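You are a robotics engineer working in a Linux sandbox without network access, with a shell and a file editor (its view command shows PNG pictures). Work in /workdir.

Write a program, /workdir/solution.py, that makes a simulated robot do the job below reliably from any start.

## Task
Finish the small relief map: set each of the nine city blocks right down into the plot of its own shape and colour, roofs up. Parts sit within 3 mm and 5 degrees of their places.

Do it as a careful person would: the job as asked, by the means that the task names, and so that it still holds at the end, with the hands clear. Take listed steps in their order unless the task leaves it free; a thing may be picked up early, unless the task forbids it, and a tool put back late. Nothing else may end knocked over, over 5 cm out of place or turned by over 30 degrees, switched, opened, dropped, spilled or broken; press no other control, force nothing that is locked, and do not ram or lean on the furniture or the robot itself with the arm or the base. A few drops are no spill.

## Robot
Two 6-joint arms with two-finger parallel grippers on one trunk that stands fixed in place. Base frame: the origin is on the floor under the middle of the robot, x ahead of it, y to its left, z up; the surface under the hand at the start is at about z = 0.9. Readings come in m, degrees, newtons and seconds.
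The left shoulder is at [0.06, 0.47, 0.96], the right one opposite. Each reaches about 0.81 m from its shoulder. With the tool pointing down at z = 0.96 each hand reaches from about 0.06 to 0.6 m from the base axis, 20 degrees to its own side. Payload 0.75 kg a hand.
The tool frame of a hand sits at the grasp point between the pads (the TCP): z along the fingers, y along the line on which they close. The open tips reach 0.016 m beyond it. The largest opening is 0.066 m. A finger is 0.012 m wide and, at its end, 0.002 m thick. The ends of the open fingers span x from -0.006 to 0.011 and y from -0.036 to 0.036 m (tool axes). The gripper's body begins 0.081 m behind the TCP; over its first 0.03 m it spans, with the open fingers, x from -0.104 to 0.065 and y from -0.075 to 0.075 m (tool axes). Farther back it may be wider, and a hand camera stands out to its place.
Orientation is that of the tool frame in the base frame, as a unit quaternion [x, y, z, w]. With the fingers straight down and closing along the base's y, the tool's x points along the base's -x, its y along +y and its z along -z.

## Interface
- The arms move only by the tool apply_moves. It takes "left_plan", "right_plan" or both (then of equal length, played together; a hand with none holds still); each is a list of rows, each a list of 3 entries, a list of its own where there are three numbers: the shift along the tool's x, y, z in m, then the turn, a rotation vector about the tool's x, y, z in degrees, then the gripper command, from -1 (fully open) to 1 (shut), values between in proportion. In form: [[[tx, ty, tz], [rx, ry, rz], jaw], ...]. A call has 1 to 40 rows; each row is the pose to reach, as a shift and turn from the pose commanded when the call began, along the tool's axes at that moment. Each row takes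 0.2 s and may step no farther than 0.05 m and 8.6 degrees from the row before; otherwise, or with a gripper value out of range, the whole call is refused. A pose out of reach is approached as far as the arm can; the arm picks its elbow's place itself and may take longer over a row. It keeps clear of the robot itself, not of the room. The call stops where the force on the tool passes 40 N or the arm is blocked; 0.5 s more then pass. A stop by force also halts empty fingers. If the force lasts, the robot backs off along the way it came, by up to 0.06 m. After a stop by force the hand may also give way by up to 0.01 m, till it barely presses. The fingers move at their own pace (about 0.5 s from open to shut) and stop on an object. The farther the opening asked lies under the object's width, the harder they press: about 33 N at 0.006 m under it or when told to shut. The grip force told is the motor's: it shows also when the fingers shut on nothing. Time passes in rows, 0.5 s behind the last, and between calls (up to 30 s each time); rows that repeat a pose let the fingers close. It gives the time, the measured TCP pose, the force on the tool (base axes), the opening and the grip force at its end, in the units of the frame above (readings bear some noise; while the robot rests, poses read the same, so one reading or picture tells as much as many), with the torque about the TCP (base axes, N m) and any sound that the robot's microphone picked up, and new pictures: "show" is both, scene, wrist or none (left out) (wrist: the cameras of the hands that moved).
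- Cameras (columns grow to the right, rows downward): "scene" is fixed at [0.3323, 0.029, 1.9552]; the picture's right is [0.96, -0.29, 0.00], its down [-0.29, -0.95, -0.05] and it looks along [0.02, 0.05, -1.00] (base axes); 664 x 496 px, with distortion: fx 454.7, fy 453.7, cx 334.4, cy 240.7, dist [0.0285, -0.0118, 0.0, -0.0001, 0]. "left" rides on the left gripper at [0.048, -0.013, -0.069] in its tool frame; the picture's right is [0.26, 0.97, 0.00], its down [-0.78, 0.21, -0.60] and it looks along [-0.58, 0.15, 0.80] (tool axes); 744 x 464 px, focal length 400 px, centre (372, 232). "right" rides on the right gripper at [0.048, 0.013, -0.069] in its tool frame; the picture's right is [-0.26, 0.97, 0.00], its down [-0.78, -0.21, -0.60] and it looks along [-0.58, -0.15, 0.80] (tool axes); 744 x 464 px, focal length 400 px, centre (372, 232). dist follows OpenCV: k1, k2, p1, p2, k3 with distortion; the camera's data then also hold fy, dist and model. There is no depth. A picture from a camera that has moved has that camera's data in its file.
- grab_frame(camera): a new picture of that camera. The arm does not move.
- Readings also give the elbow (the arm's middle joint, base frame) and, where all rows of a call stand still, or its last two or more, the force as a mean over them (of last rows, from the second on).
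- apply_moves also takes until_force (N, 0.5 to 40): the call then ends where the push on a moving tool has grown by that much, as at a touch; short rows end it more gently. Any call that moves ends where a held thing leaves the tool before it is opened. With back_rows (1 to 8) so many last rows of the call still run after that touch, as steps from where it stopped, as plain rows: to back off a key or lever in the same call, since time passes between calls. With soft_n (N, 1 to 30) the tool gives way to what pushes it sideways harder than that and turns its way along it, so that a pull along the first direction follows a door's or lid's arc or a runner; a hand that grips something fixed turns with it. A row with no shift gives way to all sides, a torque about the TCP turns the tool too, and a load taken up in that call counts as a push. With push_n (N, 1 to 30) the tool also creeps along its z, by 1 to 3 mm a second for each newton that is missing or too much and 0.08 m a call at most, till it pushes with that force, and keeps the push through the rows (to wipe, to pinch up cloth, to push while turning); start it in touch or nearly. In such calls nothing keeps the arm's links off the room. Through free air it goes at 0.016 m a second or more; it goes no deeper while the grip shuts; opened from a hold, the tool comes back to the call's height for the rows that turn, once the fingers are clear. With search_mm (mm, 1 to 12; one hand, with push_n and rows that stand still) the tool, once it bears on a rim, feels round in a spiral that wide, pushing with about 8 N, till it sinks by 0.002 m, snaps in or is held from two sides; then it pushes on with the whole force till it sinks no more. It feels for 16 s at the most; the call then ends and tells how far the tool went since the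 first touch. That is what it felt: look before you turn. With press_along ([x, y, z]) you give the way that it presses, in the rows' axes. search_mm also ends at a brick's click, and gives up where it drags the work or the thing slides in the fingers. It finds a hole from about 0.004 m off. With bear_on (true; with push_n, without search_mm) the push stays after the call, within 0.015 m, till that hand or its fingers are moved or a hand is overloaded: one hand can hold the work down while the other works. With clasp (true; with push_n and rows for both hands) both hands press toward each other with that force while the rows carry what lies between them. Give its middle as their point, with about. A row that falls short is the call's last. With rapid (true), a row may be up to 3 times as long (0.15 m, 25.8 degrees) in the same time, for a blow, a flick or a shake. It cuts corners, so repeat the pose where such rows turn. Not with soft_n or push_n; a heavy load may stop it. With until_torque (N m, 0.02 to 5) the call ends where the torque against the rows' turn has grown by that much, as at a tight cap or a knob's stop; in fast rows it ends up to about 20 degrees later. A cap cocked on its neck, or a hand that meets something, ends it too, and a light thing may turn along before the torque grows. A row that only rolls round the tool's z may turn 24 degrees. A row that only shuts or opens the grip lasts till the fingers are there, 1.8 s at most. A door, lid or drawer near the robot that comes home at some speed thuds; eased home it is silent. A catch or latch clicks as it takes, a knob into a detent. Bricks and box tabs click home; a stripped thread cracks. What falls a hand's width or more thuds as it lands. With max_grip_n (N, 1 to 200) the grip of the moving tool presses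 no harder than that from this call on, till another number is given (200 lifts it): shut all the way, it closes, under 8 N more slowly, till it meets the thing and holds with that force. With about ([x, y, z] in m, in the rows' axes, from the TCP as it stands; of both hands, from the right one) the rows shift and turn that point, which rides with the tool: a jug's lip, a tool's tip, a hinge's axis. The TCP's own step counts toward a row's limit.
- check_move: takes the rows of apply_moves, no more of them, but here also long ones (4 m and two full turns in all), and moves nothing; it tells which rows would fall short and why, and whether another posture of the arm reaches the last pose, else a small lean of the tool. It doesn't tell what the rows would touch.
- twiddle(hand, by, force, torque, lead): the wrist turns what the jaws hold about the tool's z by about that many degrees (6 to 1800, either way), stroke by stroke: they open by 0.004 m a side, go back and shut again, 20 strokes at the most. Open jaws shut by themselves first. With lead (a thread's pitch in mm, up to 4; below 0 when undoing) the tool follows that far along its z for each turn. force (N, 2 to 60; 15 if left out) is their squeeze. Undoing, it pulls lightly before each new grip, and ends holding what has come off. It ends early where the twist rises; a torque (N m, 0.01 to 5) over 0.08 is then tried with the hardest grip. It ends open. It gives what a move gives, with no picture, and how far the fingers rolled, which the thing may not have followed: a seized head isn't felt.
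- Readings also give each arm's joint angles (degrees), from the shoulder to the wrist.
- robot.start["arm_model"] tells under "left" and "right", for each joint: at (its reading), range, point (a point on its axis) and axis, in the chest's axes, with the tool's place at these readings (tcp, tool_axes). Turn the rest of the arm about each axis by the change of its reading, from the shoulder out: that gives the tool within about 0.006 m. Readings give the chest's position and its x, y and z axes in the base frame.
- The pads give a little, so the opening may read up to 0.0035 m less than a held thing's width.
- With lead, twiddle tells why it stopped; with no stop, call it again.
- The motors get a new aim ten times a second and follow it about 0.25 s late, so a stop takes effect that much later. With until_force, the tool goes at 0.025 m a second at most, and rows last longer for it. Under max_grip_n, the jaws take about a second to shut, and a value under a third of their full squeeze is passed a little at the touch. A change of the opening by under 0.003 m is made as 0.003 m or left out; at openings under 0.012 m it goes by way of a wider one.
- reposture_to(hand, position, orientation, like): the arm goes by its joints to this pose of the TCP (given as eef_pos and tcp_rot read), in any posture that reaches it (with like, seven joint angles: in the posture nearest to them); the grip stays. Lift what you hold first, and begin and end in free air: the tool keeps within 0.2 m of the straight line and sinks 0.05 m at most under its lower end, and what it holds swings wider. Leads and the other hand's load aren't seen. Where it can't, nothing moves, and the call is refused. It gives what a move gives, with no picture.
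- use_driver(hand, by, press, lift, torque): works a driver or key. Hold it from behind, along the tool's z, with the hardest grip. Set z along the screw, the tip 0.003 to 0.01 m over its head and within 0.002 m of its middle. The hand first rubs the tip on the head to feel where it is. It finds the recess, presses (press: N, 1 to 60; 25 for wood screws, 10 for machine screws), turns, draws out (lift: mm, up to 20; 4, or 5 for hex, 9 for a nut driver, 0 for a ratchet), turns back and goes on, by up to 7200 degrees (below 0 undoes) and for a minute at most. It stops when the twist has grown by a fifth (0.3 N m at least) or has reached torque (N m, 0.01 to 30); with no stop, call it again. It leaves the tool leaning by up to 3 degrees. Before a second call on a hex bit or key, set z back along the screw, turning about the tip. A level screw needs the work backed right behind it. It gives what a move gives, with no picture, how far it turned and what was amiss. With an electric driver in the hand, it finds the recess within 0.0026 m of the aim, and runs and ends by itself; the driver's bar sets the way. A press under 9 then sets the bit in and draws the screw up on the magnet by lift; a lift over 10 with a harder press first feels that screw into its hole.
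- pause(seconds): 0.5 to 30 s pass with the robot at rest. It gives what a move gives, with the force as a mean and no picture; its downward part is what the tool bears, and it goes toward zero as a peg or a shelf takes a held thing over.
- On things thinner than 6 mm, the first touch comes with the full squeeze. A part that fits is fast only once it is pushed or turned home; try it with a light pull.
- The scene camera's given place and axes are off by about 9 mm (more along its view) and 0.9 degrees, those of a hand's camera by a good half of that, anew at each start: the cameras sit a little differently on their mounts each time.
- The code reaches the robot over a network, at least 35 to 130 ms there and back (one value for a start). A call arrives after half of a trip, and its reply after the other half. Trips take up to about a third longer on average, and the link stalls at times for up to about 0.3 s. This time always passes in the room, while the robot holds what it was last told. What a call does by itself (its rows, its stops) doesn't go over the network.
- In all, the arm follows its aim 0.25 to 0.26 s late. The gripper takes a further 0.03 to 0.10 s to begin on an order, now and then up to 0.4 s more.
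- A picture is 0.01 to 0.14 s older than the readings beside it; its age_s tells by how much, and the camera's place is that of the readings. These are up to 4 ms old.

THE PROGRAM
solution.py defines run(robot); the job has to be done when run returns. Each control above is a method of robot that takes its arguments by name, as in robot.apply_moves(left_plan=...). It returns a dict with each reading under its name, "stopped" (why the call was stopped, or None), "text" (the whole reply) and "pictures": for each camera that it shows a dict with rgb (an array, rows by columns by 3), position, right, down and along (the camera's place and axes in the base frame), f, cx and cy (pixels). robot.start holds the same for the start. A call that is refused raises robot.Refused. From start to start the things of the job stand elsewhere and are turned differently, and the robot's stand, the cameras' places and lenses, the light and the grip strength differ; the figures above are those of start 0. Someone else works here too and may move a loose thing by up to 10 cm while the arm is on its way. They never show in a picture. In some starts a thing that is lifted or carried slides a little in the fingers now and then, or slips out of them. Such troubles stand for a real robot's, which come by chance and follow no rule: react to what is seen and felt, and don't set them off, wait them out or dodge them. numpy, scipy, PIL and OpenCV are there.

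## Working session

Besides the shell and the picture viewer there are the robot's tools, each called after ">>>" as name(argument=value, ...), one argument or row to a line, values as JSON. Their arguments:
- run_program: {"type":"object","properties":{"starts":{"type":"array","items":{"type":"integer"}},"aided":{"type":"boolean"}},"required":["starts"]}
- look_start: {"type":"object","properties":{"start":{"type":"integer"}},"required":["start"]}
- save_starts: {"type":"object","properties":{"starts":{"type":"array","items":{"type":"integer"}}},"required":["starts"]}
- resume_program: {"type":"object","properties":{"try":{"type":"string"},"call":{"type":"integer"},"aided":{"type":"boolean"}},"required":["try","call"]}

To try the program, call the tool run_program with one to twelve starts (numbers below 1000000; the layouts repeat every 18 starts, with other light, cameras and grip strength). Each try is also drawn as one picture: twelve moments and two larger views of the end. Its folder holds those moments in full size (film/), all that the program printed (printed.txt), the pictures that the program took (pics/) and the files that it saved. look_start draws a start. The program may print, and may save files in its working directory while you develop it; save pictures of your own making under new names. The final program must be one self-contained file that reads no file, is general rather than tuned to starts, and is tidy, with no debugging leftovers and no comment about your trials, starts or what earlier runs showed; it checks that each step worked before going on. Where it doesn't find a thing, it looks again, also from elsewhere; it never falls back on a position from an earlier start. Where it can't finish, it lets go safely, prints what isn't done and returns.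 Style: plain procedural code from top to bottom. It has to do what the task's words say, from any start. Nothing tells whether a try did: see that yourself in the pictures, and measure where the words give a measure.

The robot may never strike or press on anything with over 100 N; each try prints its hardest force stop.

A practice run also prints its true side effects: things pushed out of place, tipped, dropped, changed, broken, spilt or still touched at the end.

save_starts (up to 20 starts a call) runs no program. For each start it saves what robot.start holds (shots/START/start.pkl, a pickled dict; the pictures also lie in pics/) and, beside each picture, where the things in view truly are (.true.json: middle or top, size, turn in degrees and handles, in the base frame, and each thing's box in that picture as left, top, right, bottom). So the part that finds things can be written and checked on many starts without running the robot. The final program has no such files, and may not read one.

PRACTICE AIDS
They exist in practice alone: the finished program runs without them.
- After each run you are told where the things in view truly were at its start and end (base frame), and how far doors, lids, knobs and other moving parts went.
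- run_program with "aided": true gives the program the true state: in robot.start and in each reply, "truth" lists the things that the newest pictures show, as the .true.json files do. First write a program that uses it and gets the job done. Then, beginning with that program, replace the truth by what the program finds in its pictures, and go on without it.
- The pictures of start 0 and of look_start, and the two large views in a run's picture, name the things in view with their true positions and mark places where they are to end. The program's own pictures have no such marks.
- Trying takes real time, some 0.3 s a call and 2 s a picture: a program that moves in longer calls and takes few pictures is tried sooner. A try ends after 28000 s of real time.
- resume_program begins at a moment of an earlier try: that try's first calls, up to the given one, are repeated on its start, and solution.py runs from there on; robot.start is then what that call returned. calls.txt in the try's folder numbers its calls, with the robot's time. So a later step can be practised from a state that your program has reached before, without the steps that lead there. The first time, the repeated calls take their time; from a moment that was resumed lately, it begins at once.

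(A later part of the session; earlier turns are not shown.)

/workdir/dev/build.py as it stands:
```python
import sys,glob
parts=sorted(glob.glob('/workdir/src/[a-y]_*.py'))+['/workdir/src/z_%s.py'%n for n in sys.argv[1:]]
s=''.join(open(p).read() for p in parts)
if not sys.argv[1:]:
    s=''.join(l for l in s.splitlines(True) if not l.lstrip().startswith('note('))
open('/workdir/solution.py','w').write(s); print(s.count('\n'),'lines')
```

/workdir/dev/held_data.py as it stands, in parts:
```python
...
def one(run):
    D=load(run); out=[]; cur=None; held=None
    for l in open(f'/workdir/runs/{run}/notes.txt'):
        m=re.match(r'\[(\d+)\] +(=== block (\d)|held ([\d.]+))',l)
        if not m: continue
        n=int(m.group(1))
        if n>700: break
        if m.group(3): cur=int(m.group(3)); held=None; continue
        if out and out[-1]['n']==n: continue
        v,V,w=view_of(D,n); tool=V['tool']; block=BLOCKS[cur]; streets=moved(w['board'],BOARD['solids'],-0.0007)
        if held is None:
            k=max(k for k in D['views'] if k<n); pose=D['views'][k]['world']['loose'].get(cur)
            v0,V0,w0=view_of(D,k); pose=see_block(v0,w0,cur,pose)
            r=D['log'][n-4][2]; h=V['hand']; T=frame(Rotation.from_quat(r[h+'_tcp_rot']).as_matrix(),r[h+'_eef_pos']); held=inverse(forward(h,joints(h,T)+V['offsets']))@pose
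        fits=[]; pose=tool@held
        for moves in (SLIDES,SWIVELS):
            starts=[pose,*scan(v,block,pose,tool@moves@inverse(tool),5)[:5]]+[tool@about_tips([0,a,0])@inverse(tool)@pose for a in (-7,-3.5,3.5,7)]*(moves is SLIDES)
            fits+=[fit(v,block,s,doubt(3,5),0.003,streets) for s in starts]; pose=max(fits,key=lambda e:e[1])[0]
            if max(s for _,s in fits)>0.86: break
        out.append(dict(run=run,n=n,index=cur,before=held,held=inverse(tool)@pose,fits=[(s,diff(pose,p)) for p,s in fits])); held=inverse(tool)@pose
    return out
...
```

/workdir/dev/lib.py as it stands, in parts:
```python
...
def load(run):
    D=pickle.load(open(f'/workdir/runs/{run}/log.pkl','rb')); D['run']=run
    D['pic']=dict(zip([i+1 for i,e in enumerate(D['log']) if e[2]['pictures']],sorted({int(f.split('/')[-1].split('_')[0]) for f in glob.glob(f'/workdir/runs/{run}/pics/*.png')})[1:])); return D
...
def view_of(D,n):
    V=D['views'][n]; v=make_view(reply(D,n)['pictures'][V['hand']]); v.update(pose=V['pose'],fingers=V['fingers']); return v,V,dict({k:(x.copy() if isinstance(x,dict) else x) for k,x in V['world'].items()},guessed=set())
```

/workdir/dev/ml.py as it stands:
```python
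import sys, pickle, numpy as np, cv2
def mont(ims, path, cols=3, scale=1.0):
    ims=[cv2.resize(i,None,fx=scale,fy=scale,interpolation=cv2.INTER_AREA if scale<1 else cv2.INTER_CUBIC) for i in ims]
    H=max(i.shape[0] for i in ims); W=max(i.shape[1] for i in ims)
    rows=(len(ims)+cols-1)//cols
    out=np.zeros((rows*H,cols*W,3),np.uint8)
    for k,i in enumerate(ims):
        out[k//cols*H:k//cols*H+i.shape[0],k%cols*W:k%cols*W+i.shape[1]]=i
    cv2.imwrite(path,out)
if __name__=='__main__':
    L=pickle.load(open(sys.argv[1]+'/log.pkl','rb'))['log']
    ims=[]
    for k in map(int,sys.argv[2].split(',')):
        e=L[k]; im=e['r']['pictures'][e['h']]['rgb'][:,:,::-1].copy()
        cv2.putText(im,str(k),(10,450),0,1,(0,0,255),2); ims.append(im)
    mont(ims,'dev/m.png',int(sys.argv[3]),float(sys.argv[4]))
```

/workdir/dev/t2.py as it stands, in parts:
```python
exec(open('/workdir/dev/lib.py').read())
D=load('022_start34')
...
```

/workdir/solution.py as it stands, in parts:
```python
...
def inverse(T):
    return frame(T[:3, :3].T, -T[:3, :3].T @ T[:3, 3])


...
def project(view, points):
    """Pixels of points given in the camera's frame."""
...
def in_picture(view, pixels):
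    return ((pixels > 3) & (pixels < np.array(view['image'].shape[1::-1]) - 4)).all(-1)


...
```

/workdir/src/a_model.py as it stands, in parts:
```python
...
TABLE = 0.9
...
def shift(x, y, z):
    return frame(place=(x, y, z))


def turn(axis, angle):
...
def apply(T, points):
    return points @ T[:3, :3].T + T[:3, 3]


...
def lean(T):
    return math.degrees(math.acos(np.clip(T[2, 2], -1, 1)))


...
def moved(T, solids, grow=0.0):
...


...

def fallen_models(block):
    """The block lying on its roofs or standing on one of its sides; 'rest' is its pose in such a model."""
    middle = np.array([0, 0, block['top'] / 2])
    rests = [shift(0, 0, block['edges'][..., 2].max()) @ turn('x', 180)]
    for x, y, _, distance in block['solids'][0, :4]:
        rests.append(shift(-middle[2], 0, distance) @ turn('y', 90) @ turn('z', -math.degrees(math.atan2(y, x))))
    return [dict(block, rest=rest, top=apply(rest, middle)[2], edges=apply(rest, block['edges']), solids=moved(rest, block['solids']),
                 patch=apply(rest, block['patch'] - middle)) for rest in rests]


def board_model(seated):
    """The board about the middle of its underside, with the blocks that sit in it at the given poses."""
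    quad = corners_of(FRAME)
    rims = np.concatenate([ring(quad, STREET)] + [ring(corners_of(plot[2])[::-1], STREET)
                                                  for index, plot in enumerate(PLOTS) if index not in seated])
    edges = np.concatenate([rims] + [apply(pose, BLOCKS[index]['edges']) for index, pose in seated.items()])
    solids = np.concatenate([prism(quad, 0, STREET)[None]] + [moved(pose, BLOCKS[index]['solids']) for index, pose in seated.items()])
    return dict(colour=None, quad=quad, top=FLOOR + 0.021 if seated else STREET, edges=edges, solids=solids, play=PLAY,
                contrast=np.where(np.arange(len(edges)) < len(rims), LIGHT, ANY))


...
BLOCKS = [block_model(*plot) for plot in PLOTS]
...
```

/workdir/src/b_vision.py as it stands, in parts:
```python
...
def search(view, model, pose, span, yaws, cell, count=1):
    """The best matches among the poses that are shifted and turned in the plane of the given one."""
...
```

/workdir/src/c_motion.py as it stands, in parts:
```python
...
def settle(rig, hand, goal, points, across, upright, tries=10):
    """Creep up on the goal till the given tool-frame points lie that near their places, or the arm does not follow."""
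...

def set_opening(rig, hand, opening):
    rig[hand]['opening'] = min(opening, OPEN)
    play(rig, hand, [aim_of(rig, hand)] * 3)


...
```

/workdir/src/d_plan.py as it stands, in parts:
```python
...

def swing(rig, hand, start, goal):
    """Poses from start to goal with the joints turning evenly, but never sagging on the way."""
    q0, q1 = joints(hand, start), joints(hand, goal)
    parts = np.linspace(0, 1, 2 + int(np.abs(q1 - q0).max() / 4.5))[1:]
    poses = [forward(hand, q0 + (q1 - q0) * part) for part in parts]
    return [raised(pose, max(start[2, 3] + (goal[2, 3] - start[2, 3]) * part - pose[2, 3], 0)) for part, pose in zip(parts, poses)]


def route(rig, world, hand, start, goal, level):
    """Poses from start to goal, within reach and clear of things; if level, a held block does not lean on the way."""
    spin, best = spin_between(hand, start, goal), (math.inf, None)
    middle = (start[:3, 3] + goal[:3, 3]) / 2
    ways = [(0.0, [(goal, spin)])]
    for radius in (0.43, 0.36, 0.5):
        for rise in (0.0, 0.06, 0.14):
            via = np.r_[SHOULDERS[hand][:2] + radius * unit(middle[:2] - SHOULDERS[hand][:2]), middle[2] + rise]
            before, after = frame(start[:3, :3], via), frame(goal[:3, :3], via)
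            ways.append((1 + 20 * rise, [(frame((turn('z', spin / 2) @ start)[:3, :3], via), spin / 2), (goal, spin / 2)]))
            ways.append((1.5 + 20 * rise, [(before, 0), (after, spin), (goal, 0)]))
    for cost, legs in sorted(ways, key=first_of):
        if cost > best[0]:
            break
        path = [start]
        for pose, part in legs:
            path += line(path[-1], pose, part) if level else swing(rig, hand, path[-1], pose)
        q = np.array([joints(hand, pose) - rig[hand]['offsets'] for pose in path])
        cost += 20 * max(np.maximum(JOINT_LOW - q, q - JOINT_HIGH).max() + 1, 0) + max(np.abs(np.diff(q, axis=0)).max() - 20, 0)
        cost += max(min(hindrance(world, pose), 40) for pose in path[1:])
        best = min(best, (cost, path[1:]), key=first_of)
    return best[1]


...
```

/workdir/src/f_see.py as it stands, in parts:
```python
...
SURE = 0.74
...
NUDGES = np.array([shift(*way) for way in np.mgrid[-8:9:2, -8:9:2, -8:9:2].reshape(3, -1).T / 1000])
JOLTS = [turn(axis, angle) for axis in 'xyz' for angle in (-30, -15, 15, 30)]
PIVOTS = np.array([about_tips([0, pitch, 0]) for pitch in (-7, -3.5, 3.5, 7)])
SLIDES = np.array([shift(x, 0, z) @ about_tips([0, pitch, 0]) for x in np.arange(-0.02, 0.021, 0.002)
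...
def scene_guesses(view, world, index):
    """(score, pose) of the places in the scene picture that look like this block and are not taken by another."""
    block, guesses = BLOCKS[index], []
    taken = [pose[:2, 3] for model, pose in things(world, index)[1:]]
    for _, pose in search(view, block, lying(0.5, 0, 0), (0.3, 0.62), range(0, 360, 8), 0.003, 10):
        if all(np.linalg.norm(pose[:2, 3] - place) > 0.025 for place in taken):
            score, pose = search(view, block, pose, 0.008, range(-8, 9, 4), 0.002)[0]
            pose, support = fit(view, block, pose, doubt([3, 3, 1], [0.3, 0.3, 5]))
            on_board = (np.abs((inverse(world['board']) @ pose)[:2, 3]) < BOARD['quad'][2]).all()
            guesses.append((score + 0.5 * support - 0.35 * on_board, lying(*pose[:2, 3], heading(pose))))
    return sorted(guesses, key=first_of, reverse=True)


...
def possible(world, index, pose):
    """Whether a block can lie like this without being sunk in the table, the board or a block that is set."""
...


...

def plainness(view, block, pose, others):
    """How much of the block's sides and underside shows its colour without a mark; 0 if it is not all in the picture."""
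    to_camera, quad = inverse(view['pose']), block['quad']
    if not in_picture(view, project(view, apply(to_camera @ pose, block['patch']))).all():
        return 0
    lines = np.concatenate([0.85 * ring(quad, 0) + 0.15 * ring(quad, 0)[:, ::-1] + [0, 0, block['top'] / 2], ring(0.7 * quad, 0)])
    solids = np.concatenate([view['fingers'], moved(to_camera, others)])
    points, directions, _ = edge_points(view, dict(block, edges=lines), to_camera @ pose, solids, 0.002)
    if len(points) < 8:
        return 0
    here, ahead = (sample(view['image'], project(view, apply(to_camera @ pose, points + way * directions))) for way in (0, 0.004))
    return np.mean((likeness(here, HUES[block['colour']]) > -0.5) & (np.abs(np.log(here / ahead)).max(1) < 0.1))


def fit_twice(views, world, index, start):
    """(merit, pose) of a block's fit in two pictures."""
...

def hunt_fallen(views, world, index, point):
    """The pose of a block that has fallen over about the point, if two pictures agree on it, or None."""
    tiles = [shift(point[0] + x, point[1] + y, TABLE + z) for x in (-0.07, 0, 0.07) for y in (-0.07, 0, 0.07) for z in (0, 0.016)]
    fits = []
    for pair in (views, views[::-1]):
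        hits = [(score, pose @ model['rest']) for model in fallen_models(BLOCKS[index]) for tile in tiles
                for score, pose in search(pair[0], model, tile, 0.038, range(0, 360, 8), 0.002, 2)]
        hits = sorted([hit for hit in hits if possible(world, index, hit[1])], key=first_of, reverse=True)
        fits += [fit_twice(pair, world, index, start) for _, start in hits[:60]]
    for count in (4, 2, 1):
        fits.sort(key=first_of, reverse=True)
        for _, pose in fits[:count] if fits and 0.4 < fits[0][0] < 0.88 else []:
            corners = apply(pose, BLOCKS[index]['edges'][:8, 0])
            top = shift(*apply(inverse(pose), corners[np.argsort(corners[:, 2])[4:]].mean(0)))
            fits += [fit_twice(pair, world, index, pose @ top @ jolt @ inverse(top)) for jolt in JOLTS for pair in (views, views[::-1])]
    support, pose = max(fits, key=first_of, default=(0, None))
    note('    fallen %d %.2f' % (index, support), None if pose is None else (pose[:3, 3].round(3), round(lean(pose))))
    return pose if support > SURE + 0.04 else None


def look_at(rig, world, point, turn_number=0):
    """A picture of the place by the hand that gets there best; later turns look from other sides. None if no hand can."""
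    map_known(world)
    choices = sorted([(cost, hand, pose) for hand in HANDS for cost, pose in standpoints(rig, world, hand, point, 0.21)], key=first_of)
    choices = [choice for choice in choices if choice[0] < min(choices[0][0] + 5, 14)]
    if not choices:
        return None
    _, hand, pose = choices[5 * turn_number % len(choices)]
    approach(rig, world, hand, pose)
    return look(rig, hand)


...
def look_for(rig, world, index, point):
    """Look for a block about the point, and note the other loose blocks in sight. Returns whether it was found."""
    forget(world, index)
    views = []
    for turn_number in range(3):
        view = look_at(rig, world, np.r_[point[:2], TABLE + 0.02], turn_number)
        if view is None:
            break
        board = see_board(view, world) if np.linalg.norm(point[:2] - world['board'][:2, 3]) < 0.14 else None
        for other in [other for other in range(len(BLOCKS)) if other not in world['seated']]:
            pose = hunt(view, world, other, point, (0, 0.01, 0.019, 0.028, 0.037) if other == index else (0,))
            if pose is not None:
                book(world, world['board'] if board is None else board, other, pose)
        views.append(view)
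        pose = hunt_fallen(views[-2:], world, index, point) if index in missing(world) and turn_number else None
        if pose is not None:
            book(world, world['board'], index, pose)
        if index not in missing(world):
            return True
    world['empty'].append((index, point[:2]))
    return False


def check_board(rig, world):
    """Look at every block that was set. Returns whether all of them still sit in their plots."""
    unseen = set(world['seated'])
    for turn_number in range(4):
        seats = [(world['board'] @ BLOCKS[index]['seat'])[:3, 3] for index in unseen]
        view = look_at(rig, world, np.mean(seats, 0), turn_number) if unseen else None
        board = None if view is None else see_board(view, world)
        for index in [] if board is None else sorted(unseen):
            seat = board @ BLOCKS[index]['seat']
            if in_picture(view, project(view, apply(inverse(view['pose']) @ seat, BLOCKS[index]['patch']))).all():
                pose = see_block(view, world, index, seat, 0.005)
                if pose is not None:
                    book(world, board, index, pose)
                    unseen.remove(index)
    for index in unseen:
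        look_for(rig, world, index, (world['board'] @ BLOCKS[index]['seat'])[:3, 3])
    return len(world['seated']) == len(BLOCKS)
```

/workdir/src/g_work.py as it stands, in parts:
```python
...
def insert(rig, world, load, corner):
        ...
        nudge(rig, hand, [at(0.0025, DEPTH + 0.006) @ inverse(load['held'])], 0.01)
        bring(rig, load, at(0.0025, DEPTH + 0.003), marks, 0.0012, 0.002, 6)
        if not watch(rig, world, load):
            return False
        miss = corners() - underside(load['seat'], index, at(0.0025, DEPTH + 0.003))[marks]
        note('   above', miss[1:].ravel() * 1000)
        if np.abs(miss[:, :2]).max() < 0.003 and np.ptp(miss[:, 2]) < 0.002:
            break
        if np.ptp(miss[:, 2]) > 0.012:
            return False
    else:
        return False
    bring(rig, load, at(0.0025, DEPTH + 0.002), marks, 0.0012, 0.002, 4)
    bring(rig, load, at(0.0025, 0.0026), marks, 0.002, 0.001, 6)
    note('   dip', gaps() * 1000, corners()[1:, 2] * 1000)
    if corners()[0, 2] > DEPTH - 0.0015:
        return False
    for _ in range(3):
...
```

View /workdir/dev/m.png

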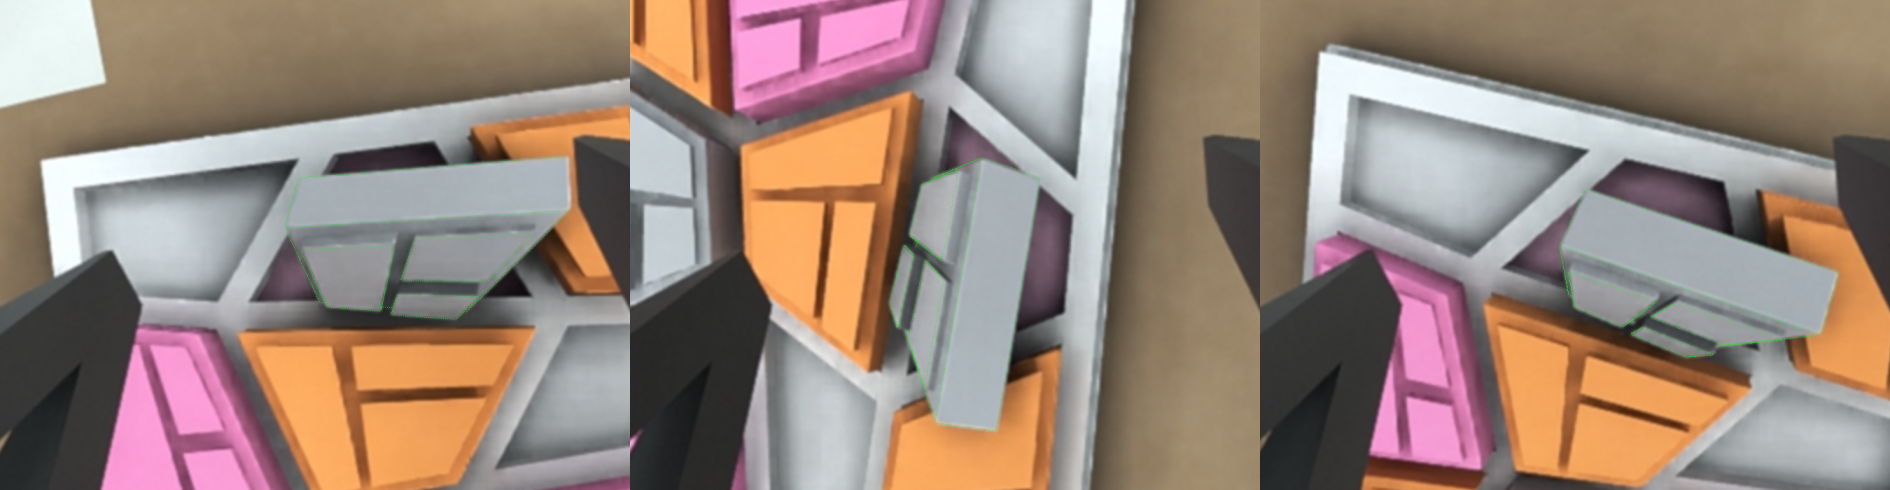

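```bash
cd /workdir && python - <<'E'
p='src/f_see.py'; s=open(p).read()
old=s[s.index('def hunt_fallen('):s.index('def look_at(')]
new='''def hunt_fallen(views, world, index, point):
    """The pose of a block that has fallen over about the point, if two pictures agree on it, or None."""
    tiles = [shift(point[0] + x, point[1] + y, TABLE + z) for x in (-0.07, 0, 0.07) for y in (-0.07, 0, 0.07) for z in (0, 0.016)]
    best = (0, None)
    for angles, pair in itertools.product(((90, 180), (40, 60), (120, 150)), (views, views[::-1])):
        hits = [(score, pose @ model['rest']) for angle in angles for model in fallen_models(BLOCKS[index], angle) for tile in tiles
                for score, pose in search(pair[0], model, tile, 0.038, range(0, 360, 8), 0.002, 2)]
        hits = sorted([hit for hit in hits if possible(world, index, hit[1])], key=first_of, reverse=True)
        best = max([best] + [fit_twice(pair, world, index, start) for _, start in hits[:60]], key=first_of)
        note('    fallen %d %.2f' % (index, best[0]), angles, None if best[1] is None else (best[1][:3, 3].round(3), round(lean(best[1]))))
        if best[0] > 0.85:
            break
    return best[1] if best[0] > SURE else None


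'''
s=s.replace(old,new)
s=s.replace("JOLTS = [turn(axis, angle) for axis in 'xyz' for angle in (-30, -15, 15, 30)]\n","")
open(p,'w').write(s)
p='src/a_model.py'; s=open(p).read()
old=s[s.index('def fallen_models('):s.index('def board_model(')]
new='''def fallen_models(block, angle):
    """The block tipped by this angle toward each of its sides; 'rest' is its pose in such a model."""
    middle, models = np.array([0, 0, block['top'] / 2]), []
    for x, y, _, _ in block['solids'][0, :4 if angle < 180 else 1]:
        rest = turn('y', angle) @ turn('z', -math.degrees(math.atan2(y, x))) @ shift(*-middle)
        height = -apply(rest, block['edges'])[..., 2].min()
        rest = shift(0, 0, height) @ rest
        models.append(dict(block, rest=rest, top=height, edges=apply(rest, block['edges']), solids=moved(rest, block['solids']),
                           patch=apply(rest, block['patch'] - middle)))
    return models


'''
s=s.replace(old,new); open(p,'w').write(s)
E
cat > dev/t_fallen.py <<'E'
exec(open('/workdir/dev/lib.py').read())
import re
OUT=[]
def note(*a): OUT.append('%s %s'%(a[0].split()[-1],None if a[2] is None else (a[2][0],a[2][1])))
for run in sys.argv[1:]:
    D=load(run)
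    ns=sorted(D['views'])
    for line in open(f'runs/{run}/notes.txt'):
        m=re.match(r'\[(\d+)\]\s+fallen (\d) ',line)
        if not m: continue
        n,i=int(m[1]),int(m[2]); p=ns[ns.index(n)-1]
        v0,_,_=view_of(D,p); v1,V,w=view_of(D,n)
        w['loose'].pop(i,None); w['seated'].pop(i,None)
        o,d=v1['pose'][:3,3],v1['pose'][:3,:3]@[0,-0.15,1]
        point=o+d*(0.92-o[2])/d[2]
        OUT.clear(); t=time.time(); hunt_fallen([v0,v1],w,i,point); print(re.sub(' +',' ',('%s %s || %s %s %.0f s'%(run,line.strip(),[o[:4] for o in OUT[:-1]],OUT[-1],time.time()-t)).replace('array','')),flush=True)
E
export OMP_NUM_THREADS=1; nohup python dev/t_fallen.py 022_start34 > /tmp/a.txt 2>&1 &
nohup python dev/t_fallen.py 022_start2 022_start9 022_start23 022_start35 022_start37 $(cd runs; ls -d 014_*) > /tmp/b.txt 2>&1 &
sleep 560; cat /tmp/a.txt /tmp/b.txt
```

```text
022_start34 [283] fallen 0 0.73 (([ 0.5 , -0.02, 0.92]), 179) || ['0.60', '0.60', '0.81', '0.82', '0.82'] 0.82 (([ 0.49, -0.08, 0.93]), 52) 70 s
022_start34 [286] fallen 0 0.76 (([ 0.5 , -0.08, 0.95]), 90) || ['0.60', '0.60', '0.81', '0.81', '0.81'] 0.81 (([ 0.48, -0.08, 0.93]), 50) 71 s
022_start34 [293] fallen 0 0.59 (([ 0.42, -0.11, 0.92]), 179) || ['0.57', '0.57', '0.57', '0.57', '0.57'] 0.57 (([ 0.42, -0.11, 0.92]), 178) 72 s
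022_start34 [296] fallen 0 0.57 (([ 0.43, -0.12, 0.94]), 179) || ['0.44', '0.56', '0.56', '0.56', '0.56'] 0.56 (([ 0.44, -0.13, 0.95]), 86) 70 s
022_start34 [303] fallen 0 0.61 (([ 0.5 , -0.08, 0.93]), 88) || ['0.31', '0.52', '0.52', '0.81', '0.81'] 0.81 (([ 0.49, -0.08, 0.93]), 53) 69 s
022_start34 [306] fallen 0 0.61 (([ 0.5 , -0.08, 0.94]), 90) || ['0.41', '0.41', '0.41', '0.41', '0.56'] 0.56 (([ 0.5 , -0.01, 0.93]), 154) 67 s
022_start34 [695] fallen 0 0.43 (([ 0.56, -0.43, 0.95]), 90) || ['0.44', '0.44', '0.44', '0.44', '0.44'] 0.44 (([ 0.56, -0.43, 0.95]), 90) 68 s
022_start2 [340] fallen 7 0.78 (([0.47, 0.01, 0.93]), 175) || ['0.78', '0.78', '0.78', '0.78', '0.78'] 0.78 (([0.47, 0.01, 0.93]), 175) 76 s
022_start2 [343] fallen 7 0.99 (([0.47, 0.01, 0.93]), 175) || [] 0.99 (([0.47, 0.01, 0.93]), 175) 10 s
022_start2 [414] fallen 7 0.89 (([ 0.45, -0.38, 0.93]), 90) || [] 0.89 (([ 0.45, -0.38, 0.93]), 90) 9 s
022_start9 [327] fallen 0 0.97 (([ 0.47, -0.3 , 0.92]), 177) || ['0.84'] 0.97 (([ 0.47, -0.3 , 0.92]), 177) 17 s
022_start9 [551] fallen 0 0.86 (([ 0.39, -0.3 , 0.92]), 90) || [] 0.86 (([ 0.39, -0.3 , 0.92]), 90) 9 s
022_start9 [565] fallen 0 0.90 (([ 0.39, -0.25, 0.92]), 90) || [] 0.90 (([ 0.39, -0.25, 0.92]), 90) 9 s
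022_start9 [624] fallen 0 0.95 (([0.6 , 0.1 , 0.92]), 177) || [] 0.94 (([0.6 , 0.1 , 0.92]), 177) 9 s
022_start9 [651] fallen 0 0.88 (([0.45, 0.27, 0.93]), 90) || [] 0.88 (([0.45, 0.27, 0.93]), 90) 9 s
022_start23 [223] fallen 3 0.85 (([0.38, 0.29, 0.93]), 90) || [] 0.85 (([0.38, 0.29, 0.93]), 90) 9 s
022_start35 [46] fallen 8 0.97 (([ 0.36, -0.34, 0.92]), 179) || [] 0.97 (([ 0.36, -0.34, 0.92]), 179) 10 s
022_start35 [461] fallen 8 0.91 (([ 0.47, -0.34, 0.93]), 90) || [] 0.91 (([ 0.47, -0.34, 0.93]), 90) 9 s
022_start37 [235] fallen 3 0.87 (([0.42, 0.18, 0.93]), 90) || [] 0.87 (([0.42, 0.19, 0.93]), 90) 9 s
014_start0 [47] fallen 8 0.91 (([ 0.3 , -0.21, 0.92]), 178) || [] 0.91 (([ 0.3 , -0.21, 0.92]), 178) 10 s
014_start0 [258] fallen 6 0.88 (([ 0.41, -0.23, 0.92]), 90) || [] 0.87 (([ 0.41, -0.23, 0.92]), 90) 9 s
014_start0 [432] fallen 8 0.93 (([ 0.47, -0.21, 0.93]), 91) || [] 0.93 (([ 0.47, -0.21, 0.93]), 91) 10 s
014_start12 [81] fallen 0 0.98 (([ 0.44, -0.43, 0.92]), 176) || [] 0.98 (([ 0.44, -0.43, 0.92]), 176) 9 s
014_start12 [240] fallen 1 0.74 (([ 0.48, -0.06, 0.93]), 178) || ['0.62', '0.65', '0.65', '0.65', '0.70'] 0.72 (([ 0.48, -0.06, 0.95]), 158) 72 s
014_start12 [532] fallen 0 0.91 (([ 0.45, -0.29, 0.92]), 89) || [] 0.91 (([ 0.45, -0.29, 0.92]), 90) 8 s
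014_start3 [46] fallen 8 0.98 (([ 0.33, -0.36, 0.92]), 179) || [] 0.97 (([ 0.32, -0.36, 0.92]), 179) 10 s
014_start3 [497] fallen 3 0.97 (([0.27, 0.14, 0.93]), 179) || [] 0.97 (([0.27, 0.14, 0.93]), 179) 9 s
014_start3 [560] fallen 8 0.92 (([ 0.32, -0.37, 0.93]), 177) || ['0.82'] 0.92 (([ 0.32, -0.37, 0.93]), 177) 18 s
014_start3 [583] fallen 8 0.82 (([ 0.46, -0.31, 0.93]), 91) || ['0.72', '0.82', '0.82', '0.82', '0.82'] 0.82 (([ 0.46, -0.31, 0.93]), 91) 71 s
014_start3 [680] fallen 3 0.78 (([ 0.46, -0.31, 0.93]), 90) || ['0.71', '0.78', '0.78', '0.78', '0.78'] 0.78 (([ 0.46, -0.31, 0.93]), 90) 69 s
```

```bash
cd /workdir && cat /tmp/a.txt | tail -n +8 | cut -c1-200; pkill -f t_fallen; python - <<'E'
p='src/f_see.py'; s=open(p).read()
s=s.replace("""        if best[0] > 0.85:
            break
    return best[1] if best[0] > SURE else None
""","""        if best[0] > 0.85:
            break
    return best[1] if best[0] > SURE + 0.04 else None
""")
s=s.replace('''def plainness(view, block, pose, others):
    """How much of the block's sides and underside shows its colour without a mark; 0 if it is not all in the picture."""
    to_camera, quad = inverse(view['pose']), block['quad']
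    if not in_picture(view, project(view, apply(to_camera @ pose, block['patch']))).all():
        return 0
''','''def in_sight(view, block, pose):
    return in_picture(view, project(view, apply(inverse(view['pose']) @ pose, block['patch']))).all()


def plainness(view, block, pose, others):
    """How much of the block's sides and underside shows its colour without a mark; 0 if too little is in sight."""
    to_camera, quad = inverse(view['pose']), block['quad']
''')
s=s.replace("    if len(points) < 8:\n        return 0\n","    if len(points) < 8 or not in_sight(view, block, pose):\n        return 0\n")
s=s.replace("if in_picture(view, project(view, apply(inverse(view['pose']) @ seat, BLOCKS[index]['patch']))).all():","if in_sight(view, BLOCKS[index], seat):")
open(p,'w').write(s)
p='src/g_work.py'; s=open(p).read()
s=s.replace("        if np.ptp(miss[:, 2]) > 0.012:\n","        if np.ptp(miss[:, 2]) > 0.012 or miss[:, 2].min() > 0.008:\n")
open(p,'w').write(s)
E
python dev/build.py dev && cp solution.py dev/sol_v8.py; python dev/build.py && python -m py_compile solution.py && python -m pyflakes solution.py 2>&1 | head; grep -n "note\|dd(\|open(\|pickle\|truth" solution.py; awk 'length>140' solution.py | wc -l
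python - <<'E'
import ast,re
s=open('/workdir/solution.py').read(); t=ast.parse(s)
names=[n.name for n in t.body if isinstance(n,ast.FunctionDef)]+[x.id for n in t.body if isinstance(n,ast.Assign) for tg in n.targets for x in ast.walk(tg) if isinstance(x,ast.Name)]
for n in names:
    if len(re.findall(r'\b%s\b'%n,s))<2: print('unused',n)
for f in t.body:
    if isinstance(f,ast.FunctionDef):
        st={x.id for x in ast.walk(f) if isinstance(x,ast.Name) and isinstance(x.ctx,ast.Store)}|{a.arg for a in f.args.args}
        ld={x.id for x in ast.walk(f) if isinstance(x,ast.Name) and isinstance(x.ctx,ast.Load)}
        if st-ld-{'_'}: print(f.name,st-ld-{'_'})
E
```

```text
022_start34 [697] fallen 0 0.43 (([ 0.62, -0.49, 0.94]), 173) || ['0.00', '0.29', '0.29', '0.29', '0.51'] 0.58 (([ 0.56, -0.45, 0.93]), 169) 72 s
1621 lines
1559 lines
python3.13: No module named pyflakes
1138:            world['guessed'].add(index)
1227:    """Look for a block about the point, and note the other loose blocks in sight. Returns whether it was found."""
0
unused run
swing {'rig'}
scene_guesses {'model'}
```

```bash
cd /workdir && sed -i 's/def swing(rig, hand, start, goal)/def swing(hand, start, goal)/; s/else swing(rig, hand, path/else swing(hand, path/' src/d_plan.py && sed -i 's/taken = \[pose\[:2, 3\] for model, pose in things/taken = [pose[:2, 3] for _, pose in things/' src/f_see.py && grep -n "look_for(\|settle(\|bring(" src/[a-y]*.py | grep -v "^src/[a-z_]*.py:[0-9]*: *\(look_for\|settle\|bring\)(" 
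```

```text
src/c_motion.py:97:def settle(rig, hand, goal, points, across, upright, tries=10):
src/f_see.py:239:def look_for(rig, world, index, point):
src/g_work.py:18:def bring(rig, load, pose, marks, across, upright, tries):
src/g_work.py:21:    return settle(rig, load['hand'], pose @ inverse(load['held']), corners, across, upright, tries)
```

```bash
cd /workdir && python - <<'E'
p='src/c_motion.py'; s=open(p).read()
a,b=s.index('def settle('),s.index('def set_opening(')
s=s[:a]+s[a:b].replace('return True','return').replace('return False','return')+s[b:]
open(p,'w').write(s)
p='src/g_work.py'; s=open(p).read()
s=s.replace("    return settle(rig, load['hand']","    settle(rig, load['hand']")
open(p,'w').write(s)
p='src/f_see.py'; s=open(p).read()
a,b=s.index('def look_for(rig'),s.index('def check_board(')
s=s[:a]+s[a:b].replace('            return True\n','            return\n').replace("    return False\n","").replace("Look for a block about the point, and note the other loose blocks in sight. Returns whether it was found.","Look for a block about the point from up to three sides, and enter the other loose blocks in sight too.")+s[b:]
open(p,'w').write(s)
E
python dev/build.py dev && cp solution.py dev/sol_v8.py; python dev/build.py && python -m py_compile solution.py && sed -n '/^def look_for(rig/,/^def check_board/p;/^def settle/,/^def set_opening/p' solution.py; cp solution.py dev/final_v8.py
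```

```text
1620 lines
1558 lines
def settle(rig, hand, goal, points, across, upright, tries=10):
    """Creep up on the goal till the given tool-frame points lie that near their places, or the arm does not follow."""
    lead = (aim_of(rig, hand) - tool_pose(rig, hand))[:3, 3]
    for left in range(tries, -1, -1):
        now = tool_pose(rig, hand)
        errors = apply(goal - now, points)
        if np.linalg.norm(errors[:, :2], axis=1).max() < across and abs(errors[:, 2].mean()) < upright:
            return
        if not left or np.linalg.norm((aim_of(rig, hand) - now)[:3, 3] - lead) > 0.011:
            return
        q = joints(hand, now)
        jacobian = np.array([apply(forward(hand, q + 0.01 * step) - now, points).ravel() / 0.01 for step in np.eye(6)]).T
        change = np.linalg.solve(jacobian.T @ jacobian + len(points) * np.diag(RELUCTANCE ** 2), jacobian.T @ errors.ravel())
        gain = 0.9 if left == tries else 0.7
        if not play(rig, hand, [forward(hand, rig[hand]['aim'] + rig[hand]['offsets'] + gain * change)] * 2):
            return


def set_opening(rig, hand, opening):
def look_for(rig, world, index, point):
    """Look for a block about the point from up to three sides, and enter the other loose blocks in sight too."""
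    forget(world, index)
    views = []
    for turn_number in range(3):
        view = look_at(rig, world, np.r_[point[:2], TABLE + 0.02], turn_number)
        if view is None:
            break
        board = see_board(view, world) if np.linalg.norm(point[:2] - world['board'][:2, 3]) < 0.14 else None
        for other in [other for other in range(len(BLOCKS)) if other not in world['seated']]:
            pose = hunt(view, world, other, point, (0, 0.01, 0.019, 0.028, 0.037) if other == index else (0,))
            if pose is not None:
                book(world, world['board'] if board is None else board, other, pose)
        views.append(view)
        pose = hunt_fallen(views[-2:], world, index, point) if index in missing(world) and turn_number else None
        if pose is not None:
            book(world, world['board'], index, pose)
        if index not in missing(world):
            return
    world['empty'].append((index, point[:2]))


def check_board(rig, world):
```

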